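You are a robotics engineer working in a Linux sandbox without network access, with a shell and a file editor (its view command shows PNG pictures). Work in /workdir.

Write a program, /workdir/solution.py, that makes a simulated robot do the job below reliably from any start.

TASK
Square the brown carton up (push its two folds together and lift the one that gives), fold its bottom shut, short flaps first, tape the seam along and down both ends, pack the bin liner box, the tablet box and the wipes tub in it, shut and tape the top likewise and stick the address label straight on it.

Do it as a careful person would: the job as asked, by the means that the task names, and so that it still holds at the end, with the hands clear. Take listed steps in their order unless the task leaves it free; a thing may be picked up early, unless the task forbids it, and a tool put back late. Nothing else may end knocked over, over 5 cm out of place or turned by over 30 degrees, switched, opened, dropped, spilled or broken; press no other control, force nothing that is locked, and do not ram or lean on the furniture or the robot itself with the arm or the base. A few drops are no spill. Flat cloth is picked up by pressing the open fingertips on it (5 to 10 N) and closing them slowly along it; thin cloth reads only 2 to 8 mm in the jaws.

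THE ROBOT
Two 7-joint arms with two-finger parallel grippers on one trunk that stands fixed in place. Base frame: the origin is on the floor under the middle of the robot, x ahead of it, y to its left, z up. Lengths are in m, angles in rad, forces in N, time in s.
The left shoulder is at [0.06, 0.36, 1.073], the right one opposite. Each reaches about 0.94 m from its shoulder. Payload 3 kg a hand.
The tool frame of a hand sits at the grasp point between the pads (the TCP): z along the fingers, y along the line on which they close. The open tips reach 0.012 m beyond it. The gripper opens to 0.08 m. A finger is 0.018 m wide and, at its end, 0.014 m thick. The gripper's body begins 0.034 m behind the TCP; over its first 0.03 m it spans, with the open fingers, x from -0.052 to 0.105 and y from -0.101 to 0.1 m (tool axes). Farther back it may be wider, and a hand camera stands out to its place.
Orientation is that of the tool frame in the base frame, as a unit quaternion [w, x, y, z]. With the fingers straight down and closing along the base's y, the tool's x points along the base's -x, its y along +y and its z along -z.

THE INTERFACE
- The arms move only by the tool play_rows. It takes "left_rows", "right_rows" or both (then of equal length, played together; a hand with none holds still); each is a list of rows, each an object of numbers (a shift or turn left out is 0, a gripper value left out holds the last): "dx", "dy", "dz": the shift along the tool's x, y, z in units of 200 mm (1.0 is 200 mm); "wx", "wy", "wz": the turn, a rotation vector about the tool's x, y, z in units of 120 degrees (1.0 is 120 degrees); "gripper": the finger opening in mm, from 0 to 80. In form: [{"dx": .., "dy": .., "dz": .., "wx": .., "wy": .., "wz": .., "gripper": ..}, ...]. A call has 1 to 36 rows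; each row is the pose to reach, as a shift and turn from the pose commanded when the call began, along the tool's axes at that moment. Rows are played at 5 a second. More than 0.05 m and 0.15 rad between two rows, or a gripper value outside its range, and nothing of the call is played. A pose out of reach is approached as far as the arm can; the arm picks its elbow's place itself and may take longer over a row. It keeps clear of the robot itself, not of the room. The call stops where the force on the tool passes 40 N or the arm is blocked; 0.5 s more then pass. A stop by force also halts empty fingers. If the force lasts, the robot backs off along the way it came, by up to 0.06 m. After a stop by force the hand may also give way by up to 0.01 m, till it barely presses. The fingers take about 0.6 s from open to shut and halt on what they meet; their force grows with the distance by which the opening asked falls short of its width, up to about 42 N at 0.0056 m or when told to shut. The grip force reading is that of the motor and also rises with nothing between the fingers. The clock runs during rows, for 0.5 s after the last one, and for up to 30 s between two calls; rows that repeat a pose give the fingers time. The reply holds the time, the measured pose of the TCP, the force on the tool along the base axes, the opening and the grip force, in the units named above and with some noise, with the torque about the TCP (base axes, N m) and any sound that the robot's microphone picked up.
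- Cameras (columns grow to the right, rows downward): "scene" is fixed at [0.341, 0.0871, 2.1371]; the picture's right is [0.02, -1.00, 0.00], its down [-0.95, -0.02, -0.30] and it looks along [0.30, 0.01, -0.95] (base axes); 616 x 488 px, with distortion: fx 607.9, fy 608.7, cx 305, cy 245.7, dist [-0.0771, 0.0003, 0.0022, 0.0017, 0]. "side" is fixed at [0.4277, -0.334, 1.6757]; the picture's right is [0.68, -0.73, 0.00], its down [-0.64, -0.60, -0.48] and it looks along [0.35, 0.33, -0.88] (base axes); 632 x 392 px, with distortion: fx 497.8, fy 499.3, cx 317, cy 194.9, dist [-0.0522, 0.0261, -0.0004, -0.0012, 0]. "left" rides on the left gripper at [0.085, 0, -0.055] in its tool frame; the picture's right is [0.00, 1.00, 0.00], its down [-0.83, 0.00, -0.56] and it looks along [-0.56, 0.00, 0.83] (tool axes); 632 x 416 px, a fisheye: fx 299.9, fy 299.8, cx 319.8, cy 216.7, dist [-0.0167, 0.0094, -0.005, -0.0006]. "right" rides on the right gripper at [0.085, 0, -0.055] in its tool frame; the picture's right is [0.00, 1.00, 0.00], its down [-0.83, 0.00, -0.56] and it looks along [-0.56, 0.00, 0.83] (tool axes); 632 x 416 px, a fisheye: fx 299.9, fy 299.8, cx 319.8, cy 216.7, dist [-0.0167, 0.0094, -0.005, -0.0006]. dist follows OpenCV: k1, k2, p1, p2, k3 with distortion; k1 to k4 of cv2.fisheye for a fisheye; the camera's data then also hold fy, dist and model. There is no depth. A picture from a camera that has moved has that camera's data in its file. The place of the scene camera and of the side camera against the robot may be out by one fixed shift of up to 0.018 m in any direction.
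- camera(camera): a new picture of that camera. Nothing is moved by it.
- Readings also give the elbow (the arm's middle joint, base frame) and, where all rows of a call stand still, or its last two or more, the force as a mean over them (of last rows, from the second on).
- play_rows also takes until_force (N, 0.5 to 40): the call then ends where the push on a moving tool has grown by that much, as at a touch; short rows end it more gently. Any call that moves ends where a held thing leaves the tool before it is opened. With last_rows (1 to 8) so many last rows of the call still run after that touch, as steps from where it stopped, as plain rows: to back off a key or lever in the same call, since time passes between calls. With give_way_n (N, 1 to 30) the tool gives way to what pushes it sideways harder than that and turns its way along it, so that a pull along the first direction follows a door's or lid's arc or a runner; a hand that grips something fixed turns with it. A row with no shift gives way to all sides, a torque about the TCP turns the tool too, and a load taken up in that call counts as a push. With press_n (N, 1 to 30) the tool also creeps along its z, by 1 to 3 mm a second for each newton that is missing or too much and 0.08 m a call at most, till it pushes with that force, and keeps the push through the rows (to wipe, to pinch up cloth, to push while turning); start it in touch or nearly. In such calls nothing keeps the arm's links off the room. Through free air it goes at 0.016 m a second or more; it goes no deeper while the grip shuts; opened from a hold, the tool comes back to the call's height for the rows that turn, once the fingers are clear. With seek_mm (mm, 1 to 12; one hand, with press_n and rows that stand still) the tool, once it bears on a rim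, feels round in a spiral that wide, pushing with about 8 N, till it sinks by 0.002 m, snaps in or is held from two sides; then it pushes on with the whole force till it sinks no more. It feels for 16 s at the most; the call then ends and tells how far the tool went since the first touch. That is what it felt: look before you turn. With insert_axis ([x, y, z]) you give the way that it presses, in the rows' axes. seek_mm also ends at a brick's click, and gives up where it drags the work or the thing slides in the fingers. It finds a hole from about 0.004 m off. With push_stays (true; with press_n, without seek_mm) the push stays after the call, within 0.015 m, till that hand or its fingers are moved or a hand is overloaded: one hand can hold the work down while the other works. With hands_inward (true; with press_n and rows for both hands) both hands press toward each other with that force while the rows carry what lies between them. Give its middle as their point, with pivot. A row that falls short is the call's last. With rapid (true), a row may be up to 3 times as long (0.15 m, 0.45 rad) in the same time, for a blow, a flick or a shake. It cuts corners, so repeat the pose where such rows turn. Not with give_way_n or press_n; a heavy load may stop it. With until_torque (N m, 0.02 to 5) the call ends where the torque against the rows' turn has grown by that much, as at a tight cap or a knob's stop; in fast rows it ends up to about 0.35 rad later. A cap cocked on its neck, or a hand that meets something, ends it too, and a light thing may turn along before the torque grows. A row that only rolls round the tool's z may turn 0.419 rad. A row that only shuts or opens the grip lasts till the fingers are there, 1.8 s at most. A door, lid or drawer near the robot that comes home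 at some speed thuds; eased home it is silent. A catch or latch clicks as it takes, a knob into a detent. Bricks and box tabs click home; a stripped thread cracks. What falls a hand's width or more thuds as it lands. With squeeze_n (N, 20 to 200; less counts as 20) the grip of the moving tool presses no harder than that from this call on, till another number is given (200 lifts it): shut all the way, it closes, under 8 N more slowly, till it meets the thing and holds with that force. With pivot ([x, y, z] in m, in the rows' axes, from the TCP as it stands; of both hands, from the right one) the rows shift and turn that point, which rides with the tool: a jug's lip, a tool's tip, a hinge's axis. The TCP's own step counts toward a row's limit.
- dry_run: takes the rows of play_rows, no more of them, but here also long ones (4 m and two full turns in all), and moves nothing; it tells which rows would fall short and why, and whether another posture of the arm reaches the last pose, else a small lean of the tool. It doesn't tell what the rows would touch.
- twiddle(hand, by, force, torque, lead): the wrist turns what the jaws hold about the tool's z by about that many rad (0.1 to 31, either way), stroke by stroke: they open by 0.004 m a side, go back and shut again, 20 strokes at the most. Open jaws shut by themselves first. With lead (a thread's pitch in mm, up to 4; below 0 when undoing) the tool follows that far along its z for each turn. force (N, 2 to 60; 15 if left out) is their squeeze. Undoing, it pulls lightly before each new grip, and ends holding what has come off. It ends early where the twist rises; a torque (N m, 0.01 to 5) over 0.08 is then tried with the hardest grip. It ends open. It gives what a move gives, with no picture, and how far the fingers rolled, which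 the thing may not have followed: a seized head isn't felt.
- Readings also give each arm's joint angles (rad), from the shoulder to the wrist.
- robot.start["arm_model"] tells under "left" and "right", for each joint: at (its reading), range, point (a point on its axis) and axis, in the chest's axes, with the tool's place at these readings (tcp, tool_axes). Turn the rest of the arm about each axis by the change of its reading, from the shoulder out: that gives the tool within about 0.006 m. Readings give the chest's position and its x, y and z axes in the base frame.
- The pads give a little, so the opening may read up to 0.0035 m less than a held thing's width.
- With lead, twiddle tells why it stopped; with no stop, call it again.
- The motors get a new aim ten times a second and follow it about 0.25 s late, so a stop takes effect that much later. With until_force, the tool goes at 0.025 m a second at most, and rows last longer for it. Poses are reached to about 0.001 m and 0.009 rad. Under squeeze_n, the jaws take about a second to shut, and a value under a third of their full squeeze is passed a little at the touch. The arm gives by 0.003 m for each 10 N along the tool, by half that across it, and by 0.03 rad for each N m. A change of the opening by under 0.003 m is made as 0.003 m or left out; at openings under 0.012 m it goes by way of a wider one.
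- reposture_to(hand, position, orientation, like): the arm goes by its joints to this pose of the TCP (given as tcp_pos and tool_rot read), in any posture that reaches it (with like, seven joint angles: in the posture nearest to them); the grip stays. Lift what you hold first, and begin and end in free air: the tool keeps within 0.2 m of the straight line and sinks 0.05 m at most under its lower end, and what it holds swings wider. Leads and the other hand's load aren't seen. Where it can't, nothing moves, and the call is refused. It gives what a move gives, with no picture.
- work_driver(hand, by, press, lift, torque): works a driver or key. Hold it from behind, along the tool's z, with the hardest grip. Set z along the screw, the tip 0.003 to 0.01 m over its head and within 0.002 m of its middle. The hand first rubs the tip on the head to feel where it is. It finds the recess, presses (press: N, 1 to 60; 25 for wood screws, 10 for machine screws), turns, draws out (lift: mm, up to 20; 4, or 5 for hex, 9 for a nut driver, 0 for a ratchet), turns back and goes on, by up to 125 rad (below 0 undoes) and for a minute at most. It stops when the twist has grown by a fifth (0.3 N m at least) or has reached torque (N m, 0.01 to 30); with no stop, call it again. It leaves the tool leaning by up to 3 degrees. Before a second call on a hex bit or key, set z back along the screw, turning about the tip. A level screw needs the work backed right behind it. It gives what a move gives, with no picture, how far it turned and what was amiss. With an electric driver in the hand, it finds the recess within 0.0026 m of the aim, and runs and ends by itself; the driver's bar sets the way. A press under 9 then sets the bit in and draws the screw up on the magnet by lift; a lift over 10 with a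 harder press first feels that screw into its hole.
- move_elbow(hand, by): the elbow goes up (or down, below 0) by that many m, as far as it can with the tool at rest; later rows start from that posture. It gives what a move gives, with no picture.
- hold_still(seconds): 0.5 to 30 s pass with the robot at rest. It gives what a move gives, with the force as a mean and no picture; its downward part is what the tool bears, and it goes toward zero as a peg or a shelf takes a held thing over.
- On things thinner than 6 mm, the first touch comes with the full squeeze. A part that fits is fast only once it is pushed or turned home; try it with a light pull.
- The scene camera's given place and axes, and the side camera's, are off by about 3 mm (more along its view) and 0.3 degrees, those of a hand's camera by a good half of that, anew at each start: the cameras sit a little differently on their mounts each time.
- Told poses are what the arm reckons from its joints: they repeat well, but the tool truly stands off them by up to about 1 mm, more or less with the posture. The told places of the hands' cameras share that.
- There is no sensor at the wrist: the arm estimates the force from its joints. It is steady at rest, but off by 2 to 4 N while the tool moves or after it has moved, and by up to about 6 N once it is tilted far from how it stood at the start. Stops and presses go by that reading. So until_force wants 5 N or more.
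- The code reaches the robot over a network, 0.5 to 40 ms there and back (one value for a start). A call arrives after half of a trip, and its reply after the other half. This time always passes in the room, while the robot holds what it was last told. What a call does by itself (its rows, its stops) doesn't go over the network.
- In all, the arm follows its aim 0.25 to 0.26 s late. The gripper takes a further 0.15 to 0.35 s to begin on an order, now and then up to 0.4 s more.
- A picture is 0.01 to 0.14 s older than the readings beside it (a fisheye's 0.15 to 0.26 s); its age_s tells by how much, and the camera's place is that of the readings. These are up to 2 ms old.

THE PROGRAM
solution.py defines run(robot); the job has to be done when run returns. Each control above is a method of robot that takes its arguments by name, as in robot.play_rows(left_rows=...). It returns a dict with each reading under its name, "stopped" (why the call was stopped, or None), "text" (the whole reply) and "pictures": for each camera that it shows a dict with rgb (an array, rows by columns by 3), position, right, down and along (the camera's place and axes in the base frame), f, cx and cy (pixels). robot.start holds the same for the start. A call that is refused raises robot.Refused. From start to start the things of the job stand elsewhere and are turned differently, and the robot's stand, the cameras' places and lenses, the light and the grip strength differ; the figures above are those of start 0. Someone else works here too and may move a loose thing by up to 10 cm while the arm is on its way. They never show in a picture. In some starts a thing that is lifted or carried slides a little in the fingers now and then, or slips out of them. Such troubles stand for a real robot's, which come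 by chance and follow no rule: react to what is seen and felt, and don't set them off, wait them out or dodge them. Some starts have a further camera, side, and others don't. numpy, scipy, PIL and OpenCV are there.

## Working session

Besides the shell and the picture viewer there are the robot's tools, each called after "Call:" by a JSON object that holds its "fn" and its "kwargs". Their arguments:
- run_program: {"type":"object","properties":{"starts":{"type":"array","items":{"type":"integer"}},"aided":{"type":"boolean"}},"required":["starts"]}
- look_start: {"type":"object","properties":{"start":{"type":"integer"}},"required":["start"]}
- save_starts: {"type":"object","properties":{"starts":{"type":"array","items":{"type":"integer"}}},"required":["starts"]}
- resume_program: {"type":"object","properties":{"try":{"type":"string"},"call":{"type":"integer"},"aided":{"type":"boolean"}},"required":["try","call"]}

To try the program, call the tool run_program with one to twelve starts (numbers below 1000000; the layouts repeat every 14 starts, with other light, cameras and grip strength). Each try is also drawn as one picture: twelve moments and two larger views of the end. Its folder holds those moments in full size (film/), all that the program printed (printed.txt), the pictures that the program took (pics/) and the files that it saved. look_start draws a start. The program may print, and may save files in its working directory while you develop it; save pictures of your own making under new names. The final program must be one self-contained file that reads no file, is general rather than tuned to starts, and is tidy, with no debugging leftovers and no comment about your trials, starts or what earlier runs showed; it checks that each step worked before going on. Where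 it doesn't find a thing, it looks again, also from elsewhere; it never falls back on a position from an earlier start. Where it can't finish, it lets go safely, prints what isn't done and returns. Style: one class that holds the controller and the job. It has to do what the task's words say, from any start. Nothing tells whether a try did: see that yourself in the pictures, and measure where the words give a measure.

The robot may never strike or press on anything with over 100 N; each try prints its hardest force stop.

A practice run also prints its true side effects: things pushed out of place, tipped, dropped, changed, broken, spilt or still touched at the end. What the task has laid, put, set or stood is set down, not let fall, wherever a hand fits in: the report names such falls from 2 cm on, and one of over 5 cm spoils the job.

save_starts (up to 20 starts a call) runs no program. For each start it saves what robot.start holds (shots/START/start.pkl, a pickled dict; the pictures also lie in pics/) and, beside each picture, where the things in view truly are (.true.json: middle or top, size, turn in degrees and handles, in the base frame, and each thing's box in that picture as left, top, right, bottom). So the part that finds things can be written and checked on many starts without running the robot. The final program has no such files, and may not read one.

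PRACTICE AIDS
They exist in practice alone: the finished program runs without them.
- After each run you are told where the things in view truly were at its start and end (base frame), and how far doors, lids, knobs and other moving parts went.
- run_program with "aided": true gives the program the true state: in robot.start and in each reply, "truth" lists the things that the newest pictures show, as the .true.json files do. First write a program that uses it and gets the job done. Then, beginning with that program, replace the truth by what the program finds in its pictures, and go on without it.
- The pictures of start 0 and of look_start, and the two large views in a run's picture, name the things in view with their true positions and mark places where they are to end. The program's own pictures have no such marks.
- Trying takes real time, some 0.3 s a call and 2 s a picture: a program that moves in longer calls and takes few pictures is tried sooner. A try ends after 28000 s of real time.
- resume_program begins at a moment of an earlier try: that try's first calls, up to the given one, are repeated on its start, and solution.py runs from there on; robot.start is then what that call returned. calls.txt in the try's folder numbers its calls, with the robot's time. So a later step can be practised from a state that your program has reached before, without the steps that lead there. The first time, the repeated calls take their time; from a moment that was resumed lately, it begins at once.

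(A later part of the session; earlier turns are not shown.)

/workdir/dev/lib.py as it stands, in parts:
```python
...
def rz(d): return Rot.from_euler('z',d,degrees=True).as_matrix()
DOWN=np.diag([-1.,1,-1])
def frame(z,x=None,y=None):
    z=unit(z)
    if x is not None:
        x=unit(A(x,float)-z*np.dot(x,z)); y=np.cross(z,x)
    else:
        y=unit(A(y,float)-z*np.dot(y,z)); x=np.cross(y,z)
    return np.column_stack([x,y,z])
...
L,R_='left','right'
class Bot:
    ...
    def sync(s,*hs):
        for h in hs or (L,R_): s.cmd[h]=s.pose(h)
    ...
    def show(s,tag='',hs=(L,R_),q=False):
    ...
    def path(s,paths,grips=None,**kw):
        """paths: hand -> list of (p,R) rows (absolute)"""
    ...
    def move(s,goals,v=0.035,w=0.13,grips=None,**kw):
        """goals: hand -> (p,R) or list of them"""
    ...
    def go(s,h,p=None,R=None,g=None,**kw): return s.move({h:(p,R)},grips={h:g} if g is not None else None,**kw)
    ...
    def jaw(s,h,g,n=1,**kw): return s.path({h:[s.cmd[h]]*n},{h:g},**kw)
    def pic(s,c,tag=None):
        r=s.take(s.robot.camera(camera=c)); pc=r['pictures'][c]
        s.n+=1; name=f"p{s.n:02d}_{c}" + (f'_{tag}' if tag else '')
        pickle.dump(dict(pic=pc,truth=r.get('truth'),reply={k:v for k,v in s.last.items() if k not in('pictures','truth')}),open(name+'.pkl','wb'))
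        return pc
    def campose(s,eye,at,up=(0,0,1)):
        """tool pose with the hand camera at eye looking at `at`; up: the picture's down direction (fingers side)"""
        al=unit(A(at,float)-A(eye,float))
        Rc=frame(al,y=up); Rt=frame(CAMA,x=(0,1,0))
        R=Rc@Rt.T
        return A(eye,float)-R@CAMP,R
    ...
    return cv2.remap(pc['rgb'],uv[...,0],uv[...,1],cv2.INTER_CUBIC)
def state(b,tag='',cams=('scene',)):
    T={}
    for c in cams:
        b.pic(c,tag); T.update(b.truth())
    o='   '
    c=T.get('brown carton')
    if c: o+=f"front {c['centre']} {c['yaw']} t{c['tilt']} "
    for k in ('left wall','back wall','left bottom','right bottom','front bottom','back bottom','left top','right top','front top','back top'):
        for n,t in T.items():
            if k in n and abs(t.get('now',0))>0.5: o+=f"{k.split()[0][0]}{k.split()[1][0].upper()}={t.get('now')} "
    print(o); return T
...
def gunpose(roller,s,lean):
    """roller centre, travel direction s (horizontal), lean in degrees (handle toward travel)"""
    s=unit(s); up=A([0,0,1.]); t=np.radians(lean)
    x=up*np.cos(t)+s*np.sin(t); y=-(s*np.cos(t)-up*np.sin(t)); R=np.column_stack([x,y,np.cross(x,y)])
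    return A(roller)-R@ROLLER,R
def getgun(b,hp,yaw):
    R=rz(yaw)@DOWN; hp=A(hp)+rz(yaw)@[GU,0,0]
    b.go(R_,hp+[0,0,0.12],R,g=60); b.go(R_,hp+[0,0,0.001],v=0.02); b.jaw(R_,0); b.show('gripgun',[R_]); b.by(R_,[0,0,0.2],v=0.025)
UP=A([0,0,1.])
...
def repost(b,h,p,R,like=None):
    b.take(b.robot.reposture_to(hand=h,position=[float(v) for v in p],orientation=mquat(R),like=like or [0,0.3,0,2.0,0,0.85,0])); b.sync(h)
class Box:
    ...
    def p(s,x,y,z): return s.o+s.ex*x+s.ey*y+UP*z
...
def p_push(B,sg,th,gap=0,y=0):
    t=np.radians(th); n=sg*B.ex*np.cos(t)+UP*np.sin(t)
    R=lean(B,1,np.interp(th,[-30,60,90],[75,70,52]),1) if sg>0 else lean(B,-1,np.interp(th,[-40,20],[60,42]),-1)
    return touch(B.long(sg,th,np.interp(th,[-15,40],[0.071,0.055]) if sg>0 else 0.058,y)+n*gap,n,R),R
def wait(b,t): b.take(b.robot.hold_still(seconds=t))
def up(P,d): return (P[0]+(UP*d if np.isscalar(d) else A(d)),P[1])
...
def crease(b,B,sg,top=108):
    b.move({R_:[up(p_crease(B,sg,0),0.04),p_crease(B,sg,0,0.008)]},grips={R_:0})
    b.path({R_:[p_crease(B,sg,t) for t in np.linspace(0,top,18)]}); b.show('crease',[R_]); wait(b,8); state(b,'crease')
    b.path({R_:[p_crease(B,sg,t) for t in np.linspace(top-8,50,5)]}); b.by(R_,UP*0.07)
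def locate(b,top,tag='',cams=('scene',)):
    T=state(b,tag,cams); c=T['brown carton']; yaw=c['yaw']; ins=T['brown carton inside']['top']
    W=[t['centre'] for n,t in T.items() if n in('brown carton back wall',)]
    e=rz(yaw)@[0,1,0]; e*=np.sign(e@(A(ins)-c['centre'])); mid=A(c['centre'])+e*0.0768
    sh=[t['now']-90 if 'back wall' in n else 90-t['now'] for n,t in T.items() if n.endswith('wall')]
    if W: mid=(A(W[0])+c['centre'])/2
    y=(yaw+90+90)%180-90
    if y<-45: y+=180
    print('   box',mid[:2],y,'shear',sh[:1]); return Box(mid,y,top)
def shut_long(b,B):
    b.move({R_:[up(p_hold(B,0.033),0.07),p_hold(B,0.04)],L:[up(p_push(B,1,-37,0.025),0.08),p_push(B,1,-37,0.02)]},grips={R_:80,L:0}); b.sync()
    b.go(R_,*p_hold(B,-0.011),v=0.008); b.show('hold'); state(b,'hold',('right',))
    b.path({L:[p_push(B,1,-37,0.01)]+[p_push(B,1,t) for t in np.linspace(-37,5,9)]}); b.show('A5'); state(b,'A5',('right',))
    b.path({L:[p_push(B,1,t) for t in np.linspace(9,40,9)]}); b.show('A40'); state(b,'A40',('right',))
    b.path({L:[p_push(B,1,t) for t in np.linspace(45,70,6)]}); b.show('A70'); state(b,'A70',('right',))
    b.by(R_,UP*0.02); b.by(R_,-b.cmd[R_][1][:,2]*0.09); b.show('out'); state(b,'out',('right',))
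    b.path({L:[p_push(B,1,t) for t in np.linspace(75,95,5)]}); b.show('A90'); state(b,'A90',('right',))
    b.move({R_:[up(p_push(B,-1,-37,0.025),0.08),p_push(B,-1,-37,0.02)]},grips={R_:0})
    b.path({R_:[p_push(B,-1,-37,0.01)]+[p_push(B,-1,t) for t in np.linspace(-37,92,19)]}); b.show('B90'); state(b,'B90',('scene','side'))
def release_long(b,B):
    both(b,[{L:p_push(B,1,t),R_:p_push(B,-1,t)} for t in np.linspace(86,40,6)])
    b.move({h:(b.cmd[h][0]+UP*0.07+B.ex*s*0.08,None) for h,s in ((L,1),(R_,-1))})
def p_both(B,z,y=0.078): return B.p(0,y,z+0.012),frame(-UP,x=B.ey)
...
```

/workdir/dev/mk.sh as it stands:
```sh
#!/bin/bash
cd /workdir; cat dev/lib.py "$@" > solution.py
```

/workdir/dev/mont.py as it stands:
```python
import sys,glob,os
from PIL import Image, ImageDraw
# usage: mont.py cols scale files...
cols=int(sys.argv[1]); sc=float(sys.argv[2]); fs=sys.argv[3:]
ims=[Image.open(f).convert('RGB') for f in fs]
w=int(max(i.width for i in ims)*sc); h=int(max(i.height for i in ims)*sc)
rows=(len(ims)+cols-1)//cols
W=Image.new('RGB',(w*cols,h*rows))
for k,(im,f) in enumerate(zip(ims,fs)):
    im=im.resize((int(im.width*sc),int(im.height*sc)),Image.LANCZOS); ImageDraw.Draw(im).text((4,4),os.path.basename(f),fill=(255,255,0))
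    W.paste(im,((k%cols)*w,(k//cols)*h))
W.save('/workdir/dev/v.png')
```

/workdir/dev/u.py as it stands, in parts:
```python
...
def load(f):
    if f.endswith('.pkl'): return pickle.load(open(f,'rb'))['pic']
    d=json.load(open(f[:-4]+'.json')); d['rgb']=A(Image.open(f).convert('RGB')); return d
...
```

View /workdir/runs/038_start0/film.png

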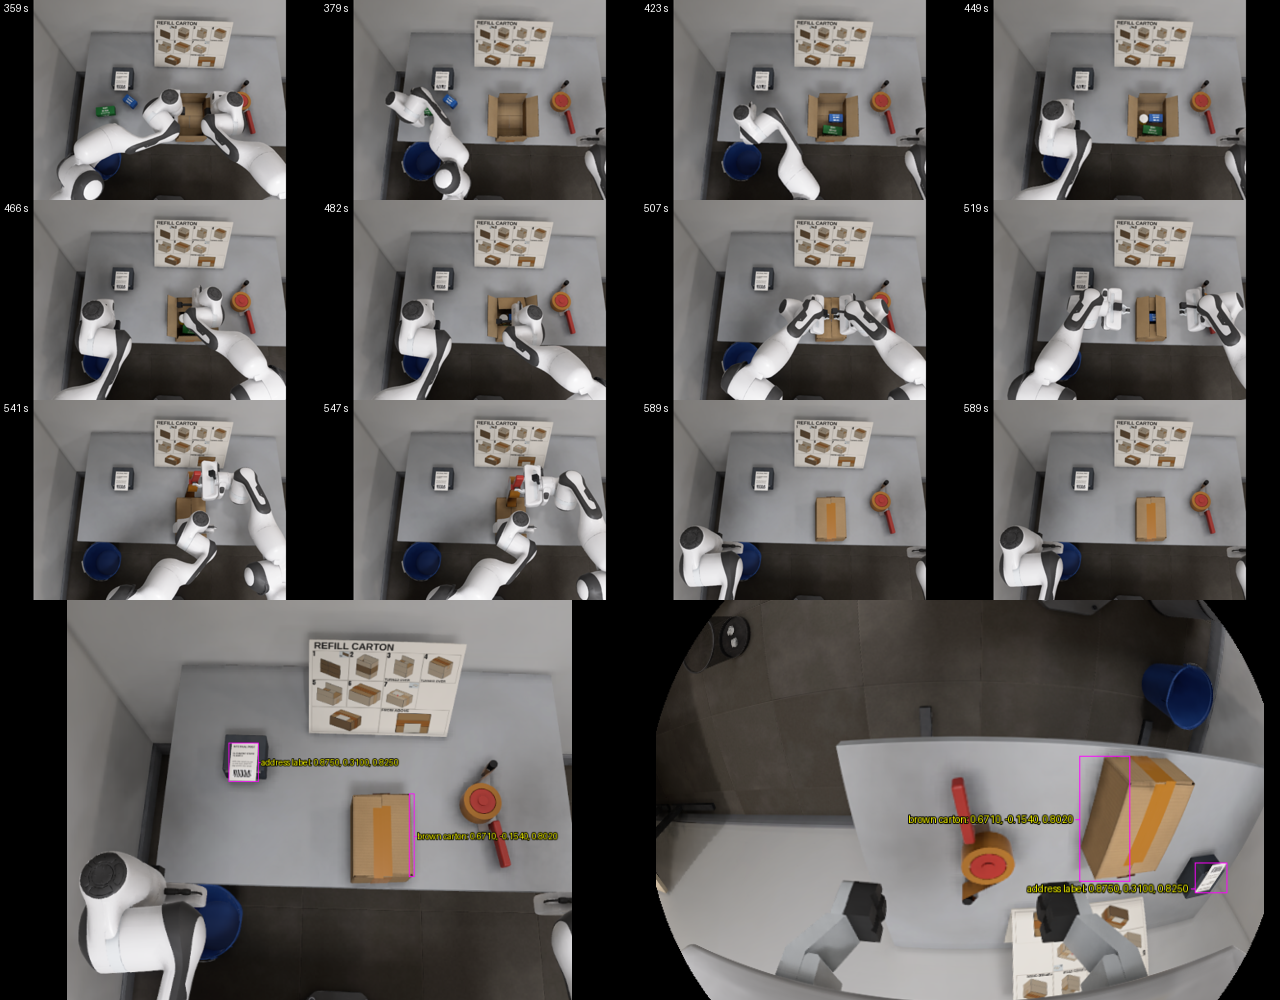

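```bash
cd /workdir; cat > dev/e1.py <<'E'
def run(robot):
    b=Bot(robot); B=Box([0.6665,-0.0775],90.0,0.8525)
    b.go(R_,[0.5,-0.2,1.1],DOWN)
    b.go(R_,*b.campose(B.p(0,0.24,0.06),B.p(0,0.113,-0.03),up=(0,1,0))); b.show('look',[R_]); b.pic('right')
    b.go(R_,[0.5,-0.2,1.1],DOWN); b.go(R_,[0.7,-0.2,1.1],rz(-90)@DOWN)
    b.go(R_,[0.80,-0.25,1.0],frame([0.1,0.5,-0.8],x=[1,0,0.0])); b.show('look',[R_]); b.pic('right')
    b.go(R_,[0.80,-0.15,0.93],frame([0.3,0.3,-0.8],x=[1,0,0.0])); b.show('look',[R_]); b.pic('right')
E
dev/mk.sh dev/e1.py; tail -1 runs/038_start0/calls.txt; grep -n "" runs/038_start0/calls.txt | sed -n '40,75p' | cut -d: -f2 | tr '\n' ';'
```

```text
312 588.6 s camera
40 94.3 s play_rows;41 96.5 s play_rows;42 97.4 s play_rows;43 98.7 s play_rows;44 102.8 s play_rows;45 102.9 s camera;46 104.2 s play_rows;47 105.5 s play_rows;48 107.4 s play_rows;49 111.0 s play_rows;50 113.2 s reposture_to;51 117.6 s play_rows;52 118.8 s play_rows;53 122.7 s play_rows;54 123.8 s play_rows;55 124.9 s play_rows;56 126.3 s play_rows;57 126.3 s camera;58 130.0 s play_rows;59 131.3 s play_rows;60 133.8 s play_rows;61 142.3 s hold_still;62 142.4 s camera;63 143.7 s play_rows;64 145.0 s play_rows;65 147.1 s play_rows;66 147.1 s camera;67 147.2 s camera;68 152.9 s play_rows;69 157.1 s play_rows;70 165.6 s hold_still;71 165.6 s camera;72 167.1 s play_rows;73 168.3 s play_rows;74 168.3 s camera;75 170.2 s play_rows;
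```

Call:
{"fn": "resume_program", "kwargs": {"try": "038_start0", "call": 312, "aided": true}}

```text
start 0: the program ran to its end; ended at 592 s after 9 calls; force stops 1, the hardest at 42 N; side effects: none; picture: runs/039_start0/film.png
truly, at the start (base frame, m): brown carton middle [0.74, 0.025, 0.752], turned -90.0 degrees; bin liner box middle [0.708, 0.396, 0.772], turned 97.0 degrees; brown carton inside top [0.695, 0.025, 0.828], turned -90.0 degrees; tablet box middle [0.768, 0.261, 0.775], turned -127.0 degrees; wipes tub middle [0.607, 0.333, 0.785], turned 42.0 degrees; address label middle [0.875, 0.31, 0.825], turned -90.0 degrees; brown carton back bottom flap middle [0.651, -0.125, 0.761], turned to 0.0 degrees (shut 90.0, open 0.0); brown carton front bottom flap middle [0.651, 0.025, 0.752], turned to 0.0 degrees (shut 90.0, open 0.0); brown carton left bottom flap middle [0.655, 0.06, 0.758], turned to 0.0 degrees (shut 90.0, open 0.0)
truly, at the end (base frame, m): brown carton middle [0.683, -0.09, 0.802], turned 166.0 degrees; bin liner box middle [0.641, -0.013, 0.78], turned 71.0 degrees; brown carton inside top [0.702, -0.016, 0.758], turned 166.0 degrees; tablet box middle [0.704, -0.047, 0.78], turned -104.0 degrees; wipes tub middle [0.71, 0.023, 0.789], turned 27.0 degrees; address label middle [0.875, 0.31, 0.825], turned -90.0 degrees; brown carton front top flap middle [0.68, -0.1, 0.89], turned to -15.6 degrees (shut 90.0, open 0.0); brown carton left top flap middle [0.77, -0.035, 0.852], turned to 85.1 degrees (shut 90.0, open 0.0); red tape gun middle [0.748, -0.386, 0.779], turned 10.0 degrees; brown carton left wall middle [0.807, -0.043, 0.802], turned to 87.5 degrees (shut 90.0, open 0.0); brown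 carton back top flap middle [0.707, 0.031, 0.877], turned to 51.1 degrees (shut 90.0, open 0.0); brown carton right top flap middle [0.627, 0.004, 0.85], turned to 88.7 degrees (shut 90.0, open 0.0); brown carton front bottom flap middle [0.692, -0.053, 0.752], turned to 90.0 degrees (shut 90.0, open 0.0); brown carton left bottom flap middle [0.769, -0.035, 0.755], turned to 89.7 degrees (shut 90.0, open 0.0); brown carton back wall middle [0.714, 0.06, 0.802], turned to 92.5 degrees (shut 90.0, open 0.0); brown carton right wall middle [0.59, 0.012, 0.802], turned to 87.5 degrees (shut 90.0, open 0.0)
truly, parts that move: brown carton back bottom flap turns from 90 (shut) to 0 (open) degrees: 0 at the start, 0 to 90 on the way, 90 at the end; brown carton front bottom flap turns from 90 (shut) to 0 (open) degrees: 0 at the start, 0 to 90.1 on the way, 90 at the end; brown carton left bottom flap turns from 90 (shut) to 0 (open) degrees: 0 at the start, 0 to 89.8 on the way, 89.7 at the end; brown carton back top flap turns from 90 (shut) to 0 (open) degrees: -42.4 at the start, -42.4 to 90.3 on the way, 51.1 at the end; brown carton left top flap turns from 90 (shut) to 0 (open) degrees: 0.9 at the start, 0.9 to 108 on the way, 85.1 at the end; brown carton right top flap turns from 90 (shut) to 0 (open) degrees: 1 at the start, 1 to 106.9 on the way, 88.7 at the end; brown carton front top flap turns from 90 (shut) to 0 (open) degrees: -42.2 at the start, -60.8 to -4.4 on the way, -15.6 at the end; brown carton back wall turns from 90 (shut) to 0 (open) degrees: 92.5 at the start, 92.5 to 92.5 on the way, 92.5 at the end
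look t=583 |r [500 -38 858] e[-2.5 0.3 -0.8] F[-3.1 0.5 1.3] w60.4
look t=592 |r [754 -226 1044] e[0.0 0.0 0.0] F[-1.2 -0.1 0.3] w60.4
   >> right hand out of reach, approached as far as the arm can: row 8 (row 8: joint 7 at its end (1 is at the shoul
look t=592 |r [754 -226 1042] e[0.0 0.0 0.0] F[-0.5 -0.2 -0.5] w60.4
   >> right hand out of reach, approached as far as the arm can: row 1 (row 1: joint 7 at its end (1 is at the shoul
```

View /workdir/runs/039_start0/film.png

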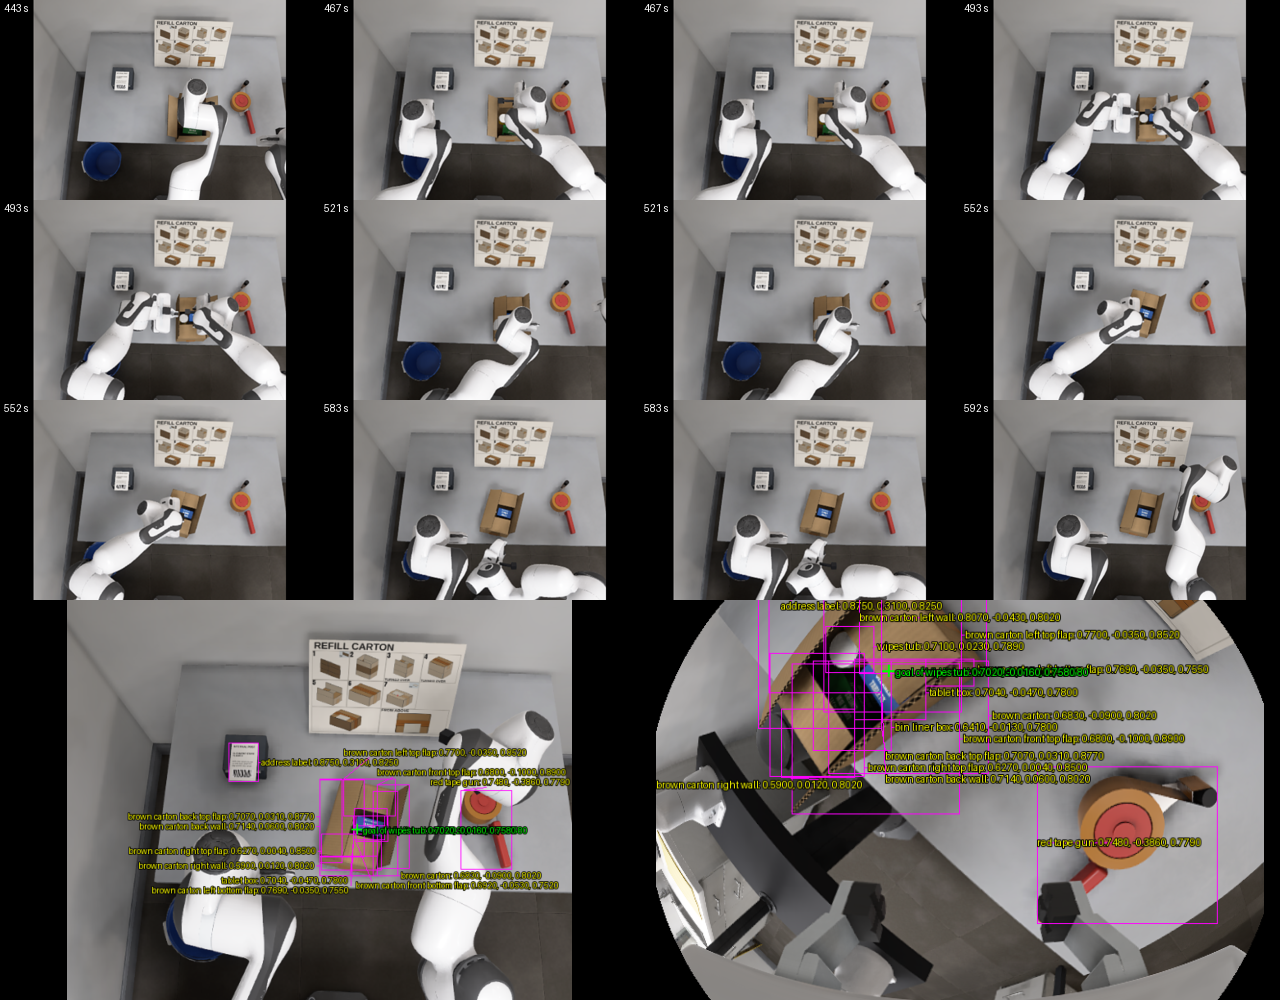

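```bash
cd /workdir; diff <(cut -d' ' -f1-6 runs/038_start0/calls.txt) <(cut -d' ' -f1-6 runs/039_start0/calls.txt) | head -30; grep -v "play_rows$\|camera$\|hold_still$" runs/039_start0/calls.txt | cut -c1-200
```

```text
239,312c239,321
< 239 449.4 s reposture_to
< 240 452.9 s play_rows
< 241 457.0 s play_rows
< 242 465.5 s hold_still
< 243 465.6 s camera
< 244 467.1 s play_rows
< 245 468.0 s play_rows
< 246 468.0 s camera
< 247 469.8 s play_rows
< 248 473.9 s play_rows
< 249 482.4 s hold_still
< 250 482.4 s camera
< 251 484.0 s play_rows
< 252 485.1 s play_rows
< 253 485.1 s camera
< 254 488.4 s play_rows
< 255 490.4 s play_rows
< 256 490.4 s camera
< 257 492.9 s play_rows
< 258 493.0 s camera
< 259 495.3 s play_rows
< 260 495.3 s camera
< 261 497.1 s play_rows
< 262 497.1 s camera
< 263 497.9 s play_rows
< 264 499.1 s play_rows
< 265 499.1 s camera
< 266 500.6 s play_rows
< 267 500.7 s camera
50 113.2 s reposture_to
198 372.1 s reposture_to
239 449.6 s reposture_to
```

```bash
cd /workdir; python3 - <<'E'
a=[l.split() for l in open('runs/038_start0/calls.txt')]; b=[l.split() for l in open('runs/039_start0/calls.txt')]
for i in range(236,312):
    da=float(a[i][1])-float(a[i-1][1]); db=float(b[i][1])-float(b[i-1][1])
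    if abs(da-db)>0.15: print(a[i],b[i],round(da,1),round(db,1))
E
ls runs/039_start0/film
```

```text
['239', '449.4', 's', 'reposture_to'] ['239', '449.6', 's', 'reposture_to'] 4.9 5.1
['259', '495.3', 's', 'play_rows'] ['259', '495.6', 's', 'play_rows'] 2.3 2.5
['269', '507.3', 's', 'play_rows'] ['269', '505.4', 's', 'play_rows'] 4.5 2.5
['283', '531.6', 's', 'play_rows'] ['283', '529.9', 's', 'play_rows'] 2.1 2.3
['284', '538.7', 's', 'play_rows'] ['284', '533.2', 's', 'play_rows'] 7.1 3.3
['296', '564.0', 's', 'play_rows'] ['296', '557.8', 's', 'play_rows'] 3.6 2.9
['303', '570.4', 's', 'play_rows'] ['303', '564.2', 's', 'play_rows'] 1.3 1.1
['306', '581.4', 's', 'play_rows'] ['306', '569.8', 's', 'play_rows'] 6.7 1.2
['307', '583.4', 's', 'play_rows'] ['307', '572.0', 's', 'play_rows'] 2.0 2.2
['308', '584.5', 's', 'play_rows'] ['308', '573.3', 's', 'play_rows'] 1.1 1.3
['309', '586.3', 's', 'play_rows'] ['309', '574.4', 's', 'play_rows'] 1.8 1.1
['310', '588.6', 's', 'play_rows'] ['310', '575.3', 's', 'play_rows'] 2.3 0.9
00_443s.png
01_467s.png
02_467s.png
03_493s.png
04_493s.png
05_521s.png
06_521s.png
07_552s.png
08_552s.png
09_583s.png
10_583s.png
11_592s.png
```

```bash
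cd /workdir; cat > dev/e1.py <<'E'
def run(robot):
    b=Bot(robot); B=Box([0.6655,-0.079],90.0,0.8525); b.show('s',q=True); state(b,'s',('side','right'))
    for ts in (np.linspace(-37,-16,4),np.linspace(-9,-2,2),np.linspace(5,12,2),np.linspace(19,26,2)):
        b.path({R_:[p_push(B,-1,t) for t in ts]}); b.show(f'B{ts[-1]}',q=True); state(b,'s',('right',))
E
dev/mk.sh dev/e1.py
```

```text
(no output)
```

Call:
{"fn": "resume_program", "kwargs": {"try": "039_start0", "call": 268, "aided": true}}

```text
start 0: the program ran to its end; ended at 507 s after 10 calls; force stops 1, the hardest at 50 N; side effects: parcel back is still touched; parcel front top is still touched; parcel back top is still touched; picture: runs/040_start0/film.png
truly, at the start (base frame, m): brown carton middle [0.74, 0.025, 0.752], turned -90.0 degrees; bin liner box middle [0.708, 0.396, 0.772], turned 97.0 degrees; brown carton inside top [0.695, 0.025, 0.828], turned -90.0 degrees; tablet box middle [0.768, 0.261, 0.775], turned -127.0 degrees; wipes tub middle [0.607, 0.333, 0.785], turned 42.0 degrees; address label middle [0.875, 0.31, 0.825], turned -90.0 degrees; brown carton back bottom flap middle [0.651, -0.125, 0.761], turned to 0.0 degrees (shut 90.0, open 0.0); brown carton front bottom flap middle [0.651, 0.025, 0.752], turned to 0.0 degrees (shut 90.0, open 0.0); brown carton left bottom flap middle [0.655, 0.06, 0.758], turned to 0.0 degrees (shut 90.0, open 0.0)
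truly, at the end (base frame, m): brown carton middle [0.668, -0.106, 0.802], turned 179.0 degrees; bin liner box middle [0.61, -0.04, 0.78], turned 84.0 degrees; brown carton inside top [0.67, -0.029, 0.758], turned 179.0 degrees; tablet box middle [0.68, -0.059, 0.78], turned -90.0 degrees; wipes tub middle [0.669, 0.011, 0.789], turned 41.0 degrees; address label middle [0.875, 0.31, 0.825], turned -90.0 degrees; brown carton front top flap middle [0.668, -0.125, 0.886], turned to -30.7 degrees (shut 90.0, open 0.0); brown carton back top flap middle [0.664, 0.01, 0.859], turned to 80.6 degrees (shut 90.0, open 0.0); brown carton left top flap middle [0.74, -0.032, 0.85], turned to 88.7 degrees (shut 90.0, open 0.0); brown carton right top flap middle [0.593, -0.026, 0.85], turned to 89.5 degrees (shut 90.0, open 0.0); brown carton back wall middle [0.665, 0.048, 0.802], turned to 92.5 degrees (shut 90.0, open 0.0); brown carton front bottom flap middle [0.669, -0.068, 0.752], turned to 90.0 degrees (shut 90.0, open 0.0); brown carton back bottom flap middle [0.664, 0.01, 0.752], turned to 90.0 degrees (shut 90.0, open 0.0); brown carton left wall middle [0.778, -0.031, 0.802], turned to 87.5 degrees (shut 90.0, open 0.0); brown carton right wall middle [0.555, -0.027, 0.802], turned to 87.5 degrees (shut 90.0, open 0.0); brown carton left bottom flap middle [0.74, -0.032, 0.755], turned to 89.7 degrees (shut 90.0, open 0.0)
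truly, parts that move: brown carton back bottom flap turns from 90 (shut) to 0 (open) degrees: 0 at the start, 0 to 90 on the way, 90 at the end; brown carton front bottom flap turns from 90 (shut) to 0 (open) degrees: 0 at the start, 0 to 90.1 on the way, 90 at the end; brown carton left bottom flap turns from 90 (shut) to 0 (open) degrees: 0 at the start, 0 to 89.8 on the way, 89.7 at the end; brown carton back top flap turns from 90 (shut) to 0 (open) degrees: -42.4 at the start, -42.4 to 90.3 on the way, 80.6 at the end; brown carton left top flap turns from 90 (shut) to 0 (open) degrees: 0.9 at the start, 0.9 to 108 on the way, 88.7 at the end; brown carton right top flap turns from 90 (shut) to 0 (open) degrees: 1 at the start, 1 to 106.9 on the way, 89.5 at the end; brown carton front top flap turns from 90 (shut) to 0 (open) degrees: -42.2 at the start, -60.9 to -30.5 on the way, -30.7 at the end; brown carton back wall turns from 90 (shut) to 0 (open) degrees: 92.5 at the start, 92.5 to 92.5 on the way, 92.5 at the end
s t=503 |l [667 -50 869] e[0.0 0.0 0.0] F[-2.4 4.7 9.8] w0.0 T[0.37 -0.04 0.06] q[0.39 0.74 0.12 1.65 1.28 0.75 -2.11] |r [669 -232 889] e[0.0 0.0 0.0] F[-2.3 -15.2 10.2] w0.0 T[0.15 -0.38 0.13] q[-0.12 0.57 0.10 1.89 1.15 1.14 0.76]
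   front [0.672, -0.151, 0.802] -180.0 t90 lW=87.5 bW=92.5 rB=89.7 fB=90.0 bB=90.0 lT=90.0 rT=90.0 fT=-60.9 bT=90.3 
B-16.0 t=504 |l [666 -53 864] e[-1.3 -2.8 -4.5] F[-0.1 0.7 2.9] w0.0 T[0.11 0.02 -0.01] q[0.39 0.75 0.12 1.64 1.28 0.74 -2.11] |r [664 -182 906] e[-1.6 6.3 -2.1] F[-1.4 -5.0 4.0] w0.0 T[0.24 -0.25 -0.09] q[-0.02 0.51 0.12 1.92 1.11 1.01 0.89]
   front [0.668, -0.112, 0.802] 179.0 t90 lW=87.5 bW=92.5 lB=89.7 rB=89.7 fB=90.0 bB=90.0 lT=88.7 rT=89.5 fT=-46.5 bT=80.5 
B-2.0 t=505 |l [666 -50 864] e[-1.0 -0.5 -5.0] F[-1.1 2.7 3.0] w0.0 T[0.24 -0.01 0.17] q[0.39 0.74 0.12 1.65 1.28 0.74 -2.11] |r [665 -173 913] e[-0.8 1.8 1.3] F[-1.9 -11.9 12.0] w0.0 T[0.22 -0.34 0.00] q[0.03 0.48 0.11 1.93 1.06 0.96 0.95]
   front [0.669, -0.109, 0.802] 179.0 t90 lW=87.5 bW=92.5 lB=89.7 rB=89.7 fB=90.0 bB=90.0 lT=88.7 rT=89.5 fT=-39.5 bT=80.5 
B12.0 t=506 |l [666 -48 864] e[-0.7 1.4 -5.3] F[-1.0 6.4 2.6] w0.0 T[0.25 -0.06 0.09] q[0.39 0.74 0.12 1.65 1.27 0.74 -2.11] |r [666 -162 920] e[0.7 -1.4 7.8] F[-3.4 -17.7 24.4] w0.0 T[0.36 -0.17 -0.01] q[0.07 0.46 0.10 1.93 1.00 0.90 1.02]
   front [0.67, -0.107, 0.802] 180.0 t90 lW=87.5 bW=92.5 lB=89.7 fB=90.0 bB=90.0 lT=88.7 rT=89.5 fT=-31.8 bT=80.3 
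B26.0 t=507 |l [667 -48 864] e[-0.3 2.3 -5.1] F[-3.6 1.1 3.6] w0.0 T[0.17 -0.10 -0.02] q[0.39 0.74 0.11 1.65 1.27 0.74 -2.11] |r [668 -156 925] e[0.0 0.0 0.0] F[1.5 -2.7 2.8] w9.7 T[0.01 -0.07 -0.08] q[0.09 0.45 0.10 1.93 0.98 0.88 1.05]
   >> stopped in row 2 (right hand): the force on the tool passed its limit at 50 N (the readings are from after the
   front [0.668, -0.106, 0.802] 179.0 t90 lW=87.5 bW=92.5 lB=89.7 fB=90.0 bB=90.0 lT=88.7 rT=89.5 fT=-30.5 bT=80.6
```

```bash
cd /workdir
python3 - <<'E'
import json
d=json.load(open('shots/0/pics/000_scene.true.json'))
for t in (d['things'] if isinstance(d,dict) else d):
    if 'gun' in t['name'] or 'label' in t['name']: print(t)
import pickle,glob
for f in sorted(glob.glob('runs/03[14]_start0/*.pkl')+glob.glob('runs/00[23]_start0/*.pkl')):
    T=pickle.load(open(f,'rb')).get('truth')
    if isinstance(T,dict): T=T['things']
    for t in T or []:
        if 'gun' in t['name']: print(f,t); break
E
cd runs/038_start0/pics; ls *.png | tail -8 | tr '\n' ' '; python3 /workdir/dev/mont.py 2 1.3 $(ls *.png | tail -7 | sed -n '1p;4p;5p;6p')
```

```text
{'name': 'address label', 'centre': [0.875, 0.31, 0.825], 'size': [0.076, 0.114, 0.0], 'yaw': -90.0, 'tilt': 0, 'foot_top_z': [0.824, 0.826], 'box': [197, 174, 233, 221]}
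runs/002_start0/p01_right_card.pkl {'name': 'red tape gun', 'centre': [0.749, -0.386, 0.779], 'size': [0.307, 0.125, 0.058], 'yaw': 10.0, 'tilt': 0, 'foot_top_z': [0.75, 0.808], 'handles': [[0.66, -0.419, 0.779]]}
runs/002_start0/p02_left_label.pkl {'name': 'red tape gun', 'centre': [0.749, -0.386, 0.779], 'size': [0.307, 0.125, 0.058], 'yaw': 10.0, 'tilt': 0, 'foot_top_z': [0.75, 0.808], 'handles': [[0.66, -0.419, 0.779]]}
runs/002_start0/p05_right_gun.pkl {'name': 'red tape gun', 'centre': [0.749, -0.386, 0.779], 'size': [0.307, 0.125, 0.058], 'yaw': 10.0, 'tilt': 0, 'foot_top_z': [0.75, 0.808], 'handles': [[0.66, -0.419, 0.779]]}
runs/002_start0/p06_right_gun.pkl {'name': 'red tape gun', 'centre': [0.749, -0.386, 0.779], 'size': [0.307, 0.125, 0.058], 'yaw': 10.0, 'tilt': 0, 'foot_top_z': [0.75, 0.808], 'handles': [[0.66, -0.419, 0.779]]}
runs/002_start0/p07_right_gun.pkl {'name': 'red tape gun', 'centre': [0.749, -0.386, 0.779], 'size': [0.307, 0.125, 0.058], 'yaw': 10.0, 'tilt': 0, 'foot_top_z': [0.75, 0.808], 'handles': [[0.66, -0.419, 0.779]]}
runs/002_start0/p08_right_gun.pkl {'name': 'red tape gun', 'centre': [0.749, -0.386, 0.779], 'size': [0.307, 0.125, 0.058], 'yaw': 10.0, 'tilt': 0, 'foot_top_z': [0.75, 0.808], 'handles': [[0.66, -0.419, 0.779]]}
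runs/002_start0/p09_scene.pkl {'name': 'red tape gun', 'centre': [0.749, -0.386, 0.779], 'size': [0.307, 0.125, 0.058], 'yaw': 10.0, 'tilt': 0, 'foot_top_z': [0.75, 0.808], 'handles': [[0.66, -0.419, 0.779]]}
runs/002_start0/p10_side.pkl {'name': 'red tape gun', 'centre': [0.749, -0.386, 0.779], 'size': [0.307, 0.125, 0.058], 'yaw': 10.0, 'tilt': 0, 'foot_top_z': [0.75, 0.808], 'handles': [[0.66, -0.419, 0.779]]}
runs/003_start0/p01_right_gun.pkl {'name': 'red tape gun', 'centre': [0.749, -0.386, 0.779], 'size': [0.307, 0.125, 0.058], 'yaw': 10.0, 'tilt': 0, 'foot_top_z': [0.75, 0.808], 'handles': [[0.66, -0.419, 0.779]]}
runs/003_start0/p02_right_gun.pkl {'name': 'red tape gun', 'centre': [0.749, -0.386, 0.779], 'size': [0.307, 0.125, 0.058], 'yaw': 10.0, 'tilt': 0, 'foot_top_z': [0.75, 0.808], 'handles': [[0.66, -0.419, 0.779]]}
runs/003_start0/p03_right_gun.pkl {'name': 'red tape gun', 'centre': [0.749, -0.386, 0.779], 'size': [0.307, 0.125, 0.058], 'yaw': 10.0, 'tilt': 0, 'foot_top_z': [0.75, 0.808], 'handles': [[0.66, -0.419, 0.779]]}
runs/003_start0/p04_right_gun.pkl {'name': 'red tape gun', 'centre': [0.742, -0.371, 0.779], 'size': [0.307, 0.125, 0.058], 'yaw': 20.0, 'tilt': 0, 'foot_top_z': [0.75, 0.808], 'handles': [[0.659, -0.419, 0.779]]}
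runs/003_start0/p05_right_gun.pkl {'name': 'red tape gun', 'centre': [0.74, -0.371, 0.927], 'size': [0.307, 0.125, 0.058], 'yaw': 20.0, 'tilt': 1, 'foot_top_z': [0.896, 0.958], 'handles': [[0.659, -0.42, 0.928]]}
runs/003_start0/p06_scene.pkl {'name': 'red tape gun', 'centre': [0.553, -0.122, 0.948], 'size': [0.307, 0.125, 0.058], 'yaw': 45.0, 'tilt': 1, 'foot_top_z': [0.917, 0.979], 'handles': [[0.499, -0.2, 0.949]]}
runs/003_start0/p07_left_head.pkl {'name': 'red tape gun', 'centre': [0.553, -0.122, 0.949], 'size': [0.307, 0.125, 0.058], 'yaw': 45.0, 'tilt': 1, 'foot_top_z': [0.918, 0.98], 'handles': [[0.499, -0.201, 0.95]]}
runs/003_start0/p08_left_head.pkl {'name': 'red tape gun', 'centre': [0.553, -0.122, 0.949], 'size': [0.307, 0.125, 0.058], 'yaw': 45.0, 'tilt': 1, 'foot_top_z': [0.918, 0.98], 'handles': [[0.499, -0.201, 0.95]]}
runs/003_start0/p09_left_head.pkl {'name': 'red tape gun', 'centre': [0.553, -0.123, 0.949], 'size': [0.307, 0.125, 0.058], 'yaw': 45.0, 'tilt': 1, 'foot_top_z': [0.918, 0.98], 'handles': [[0.499, -0.201, 0.95]]}
runs/003_start0/p10_left_head.pkl {'name': 'red tape gun', 'centre': [0.553, -0.123, 0.949], 'size': [0.307, 0.125, 0.058], 'yaw': 45.0, 'tilt': 1, 'foot_top_z': [0.917, 0.98], 'handles': [[0.499, -0.201, 0.95]]}
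runs/031_start0/p01_scene_press.pkl {'name': 'red tape gun', 'centre': [0.849, -0.102, 1.012], 'size': [0.307, 0.125, 0.058], 'yaw': 3.0, 'tilt': 90, 'foot_top_z': [0.856, 1.168], 'handles': [[0.827, -0.102, 1.105]]}
runs/031_start0/p02_side_press.pkl {'name': 'red tape gun', 'centre': [0.849, -0.102, 1.012], 'size': [0.307, 0.125, 0.058], 'yaw': 3.0, 'tilt': 90, 'foot_top_z': [0.856, 1.168], 'handles': [[0.827, -0.102, 1.105]]}
runs/031_start0/p03_scene_up.pkl {'name': 'red tape gun', 'centre': [0.85, -0.102, 1.057], 'size': [0.307, 0.125, 0.058], 'yaw': 2.0, 'tilt': 90, 'foot_top_z': [0.901, 1.212], 'handles': [[0.829, -0.101, 1.149]]}
runs/031_start0/p04_scene_top.pkl {'name': 'red tape gun', 'centre': [0.811, -0.102, 1.077], 'size': [0.307, 0.125, 0.058], 'yaw': -5.0, 'tilt': 90, 'foot_top_z': [0.911, 1.242], 'handles': [[0.768, -0.099, 1.161]]}
runs/031_start0/p05_side_top.pkl {'name': 'red tape gun', 'centre': [0.811, -0.102, 1.077], 'size': [0.307, 0.125, 0.058], 'yaw': -5.0, 'tilt': 90, 'foot_top_z': [0.911, 1.242], 'handles': [[0.768, -0.099, 1.161]]}
runs/034_start0/p01_scene_taped.pkl {'name': 'red tape gun', 'centre': [0.748, -0.386, 0.779], 'size': [0.307, 0.125, 0.058], 'yaw': 10.0, 'tilt': 0, 'foot_top_z': [0.75, 0.808], 'handles': [[0.659, -0.42, 0.779]]}
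runs/034_start0/p02_side_taped.pkl {'name': 'red tape gun', 'centre': [0.748, -0.386, 0.779], 'size': [0.307, 0.125, 0.058], 'yaw': 10.0, 'tilt': 0, 'foot_top_z': [0.75, 0.808], 'handles': [[0.659, -0.42, 0.779]]}
340_left.png 347_scene.png 348_side.png 351_scene.png 358_scene.png 359_side.png 372_scene.png 373_side.png 
```

View /workdir/dev/v.png

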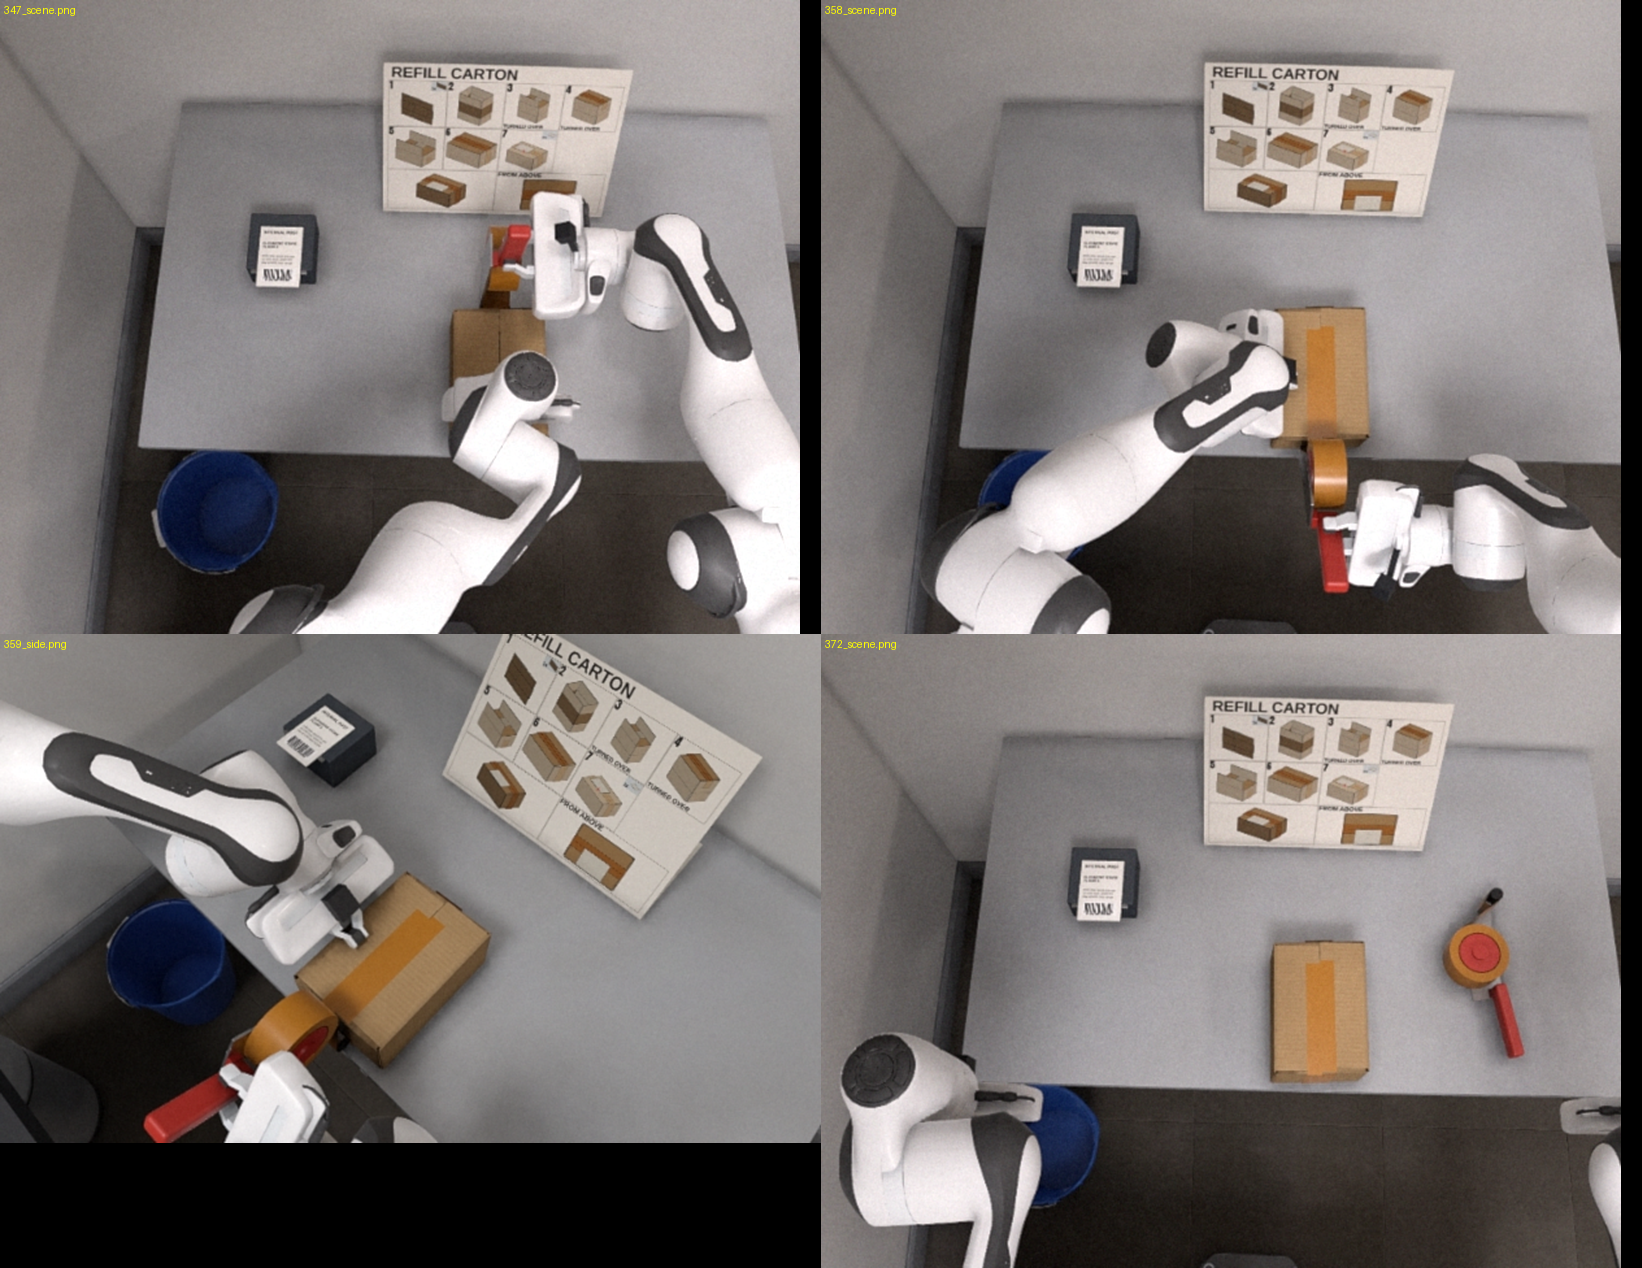

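```bash
cd /workdir; python3 - <<'E'
s=open('dev/lib.py').read()
s=s.replace("L:[up(p_push(B,1,-37,0.025),0.08),p_push(B,1,-37,0.02)]},grips={R_:80,L:0})","L:[up(p_push(B,1,-37,0.02),B.ex*0.03+UP*0.08),up(p_push(B,1,-37,0.02),B.ex*0.03),p_push(B,1,-37,0.02)]},grips={R_:80,L:0})")
s=s.replace("b.move({R_:[up(p_push(B,-1,-37,0.025),0.08),p_push(B,-1,-37,0.02)]},grips={R_:0})","b.move({R_:[up(p_push(B,-1,-37,0.02),UP*0.08-B.ex*0.04),up(p_push(B,-1,-37,0.02),-B.ex*0.04),p_push(B,-1,-37,0.02)]},grips={R_:0})")
s=s.replace("def state(b,tag='',cams=('scene',)):\n    T={}","QUIET=[0]\ndef state(b,tag='',cams=('scene',),force=False):\n    T={}\n    if QUIET[0] and not force: return T")
s=s.replace("T=state(b,tag,cams); c=T['brown carton']","T=state(b,tag,cams,True); c=T['brown carton']")
open('dev/lib.py','w').write(s)
E
cat > dev/e1.py <<'E'
def run(robot):
    b=Bot(robot); B=Box([0.665,-0.080],89.0,0.8525); QUIET[0]=1
    b.jaw(L,80,squeeze_n=200); repost(b,L,[0.55,0.3,1.1],rz(-90)@DOWN,[0,0.3,0,2.0,0,0.85,-1.57])
    crease(b,B,-1); B=locate(b,0.8525,cams=('right',)); crease(b,B,1);  B=locate(b,0.8525,cams=('right',))
    shut_long(b,B); wait(b,8); release_long(b,B); B=locate(b,0.8525)
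    hp=[0.66,-0.419,0.779]; yaw=10
    def G(y,z,le=0): return gunpose(B.p(0,y,z),B.ey,le)
    b.move({L:[up(p_both(B,0.1),B.ex*0.05),p_both(B,0.06)],R_:([hp[0],hp[1]+0.02,1.05],rz(yaw)@DOWN)},grips={L:36,R_:60}); b.sync(L)
    b.go(L,*p_both(B,-0.003),v=0.01)
    getgun(b,hp,yaw)
    P=G(-0.146,-0.055)
    b.move({R_:[([0.68,-0.36,1.12],None),([0.72,-0.30,1.18],P[1]),up(P,0.10),P]}); b.show('beside',[R_])
    def S(y,z,le=0,n=1): b.path({R_:[G(y,z,le)]*n}); b.show(f'{y*1000:.0f} {z*1000:.0f} {le}',[R_])
    for y in (-0.134,-0.128,-0.124,-0.12,-0.117): S(y,-0.055)
    for z in np.linspace(-0.05,-0.011,8): S(-0.117,z)
    for y,z in ((-0.118,-0.005),(-0.119,0.002),(-0.119,0.009),(-0.117,0.015),(-0.112,0.018),(-0.104,0.018),(-0.098,0.018),(-0.098,0.012),(-0.09,0.012),(-0.08,0.012),(-0.065,0.012)): S(y,z)
    b.pic('left'); b.pic('scene')
E
dev/mk.sh dev/e1.py
```

```text
(no output)
```

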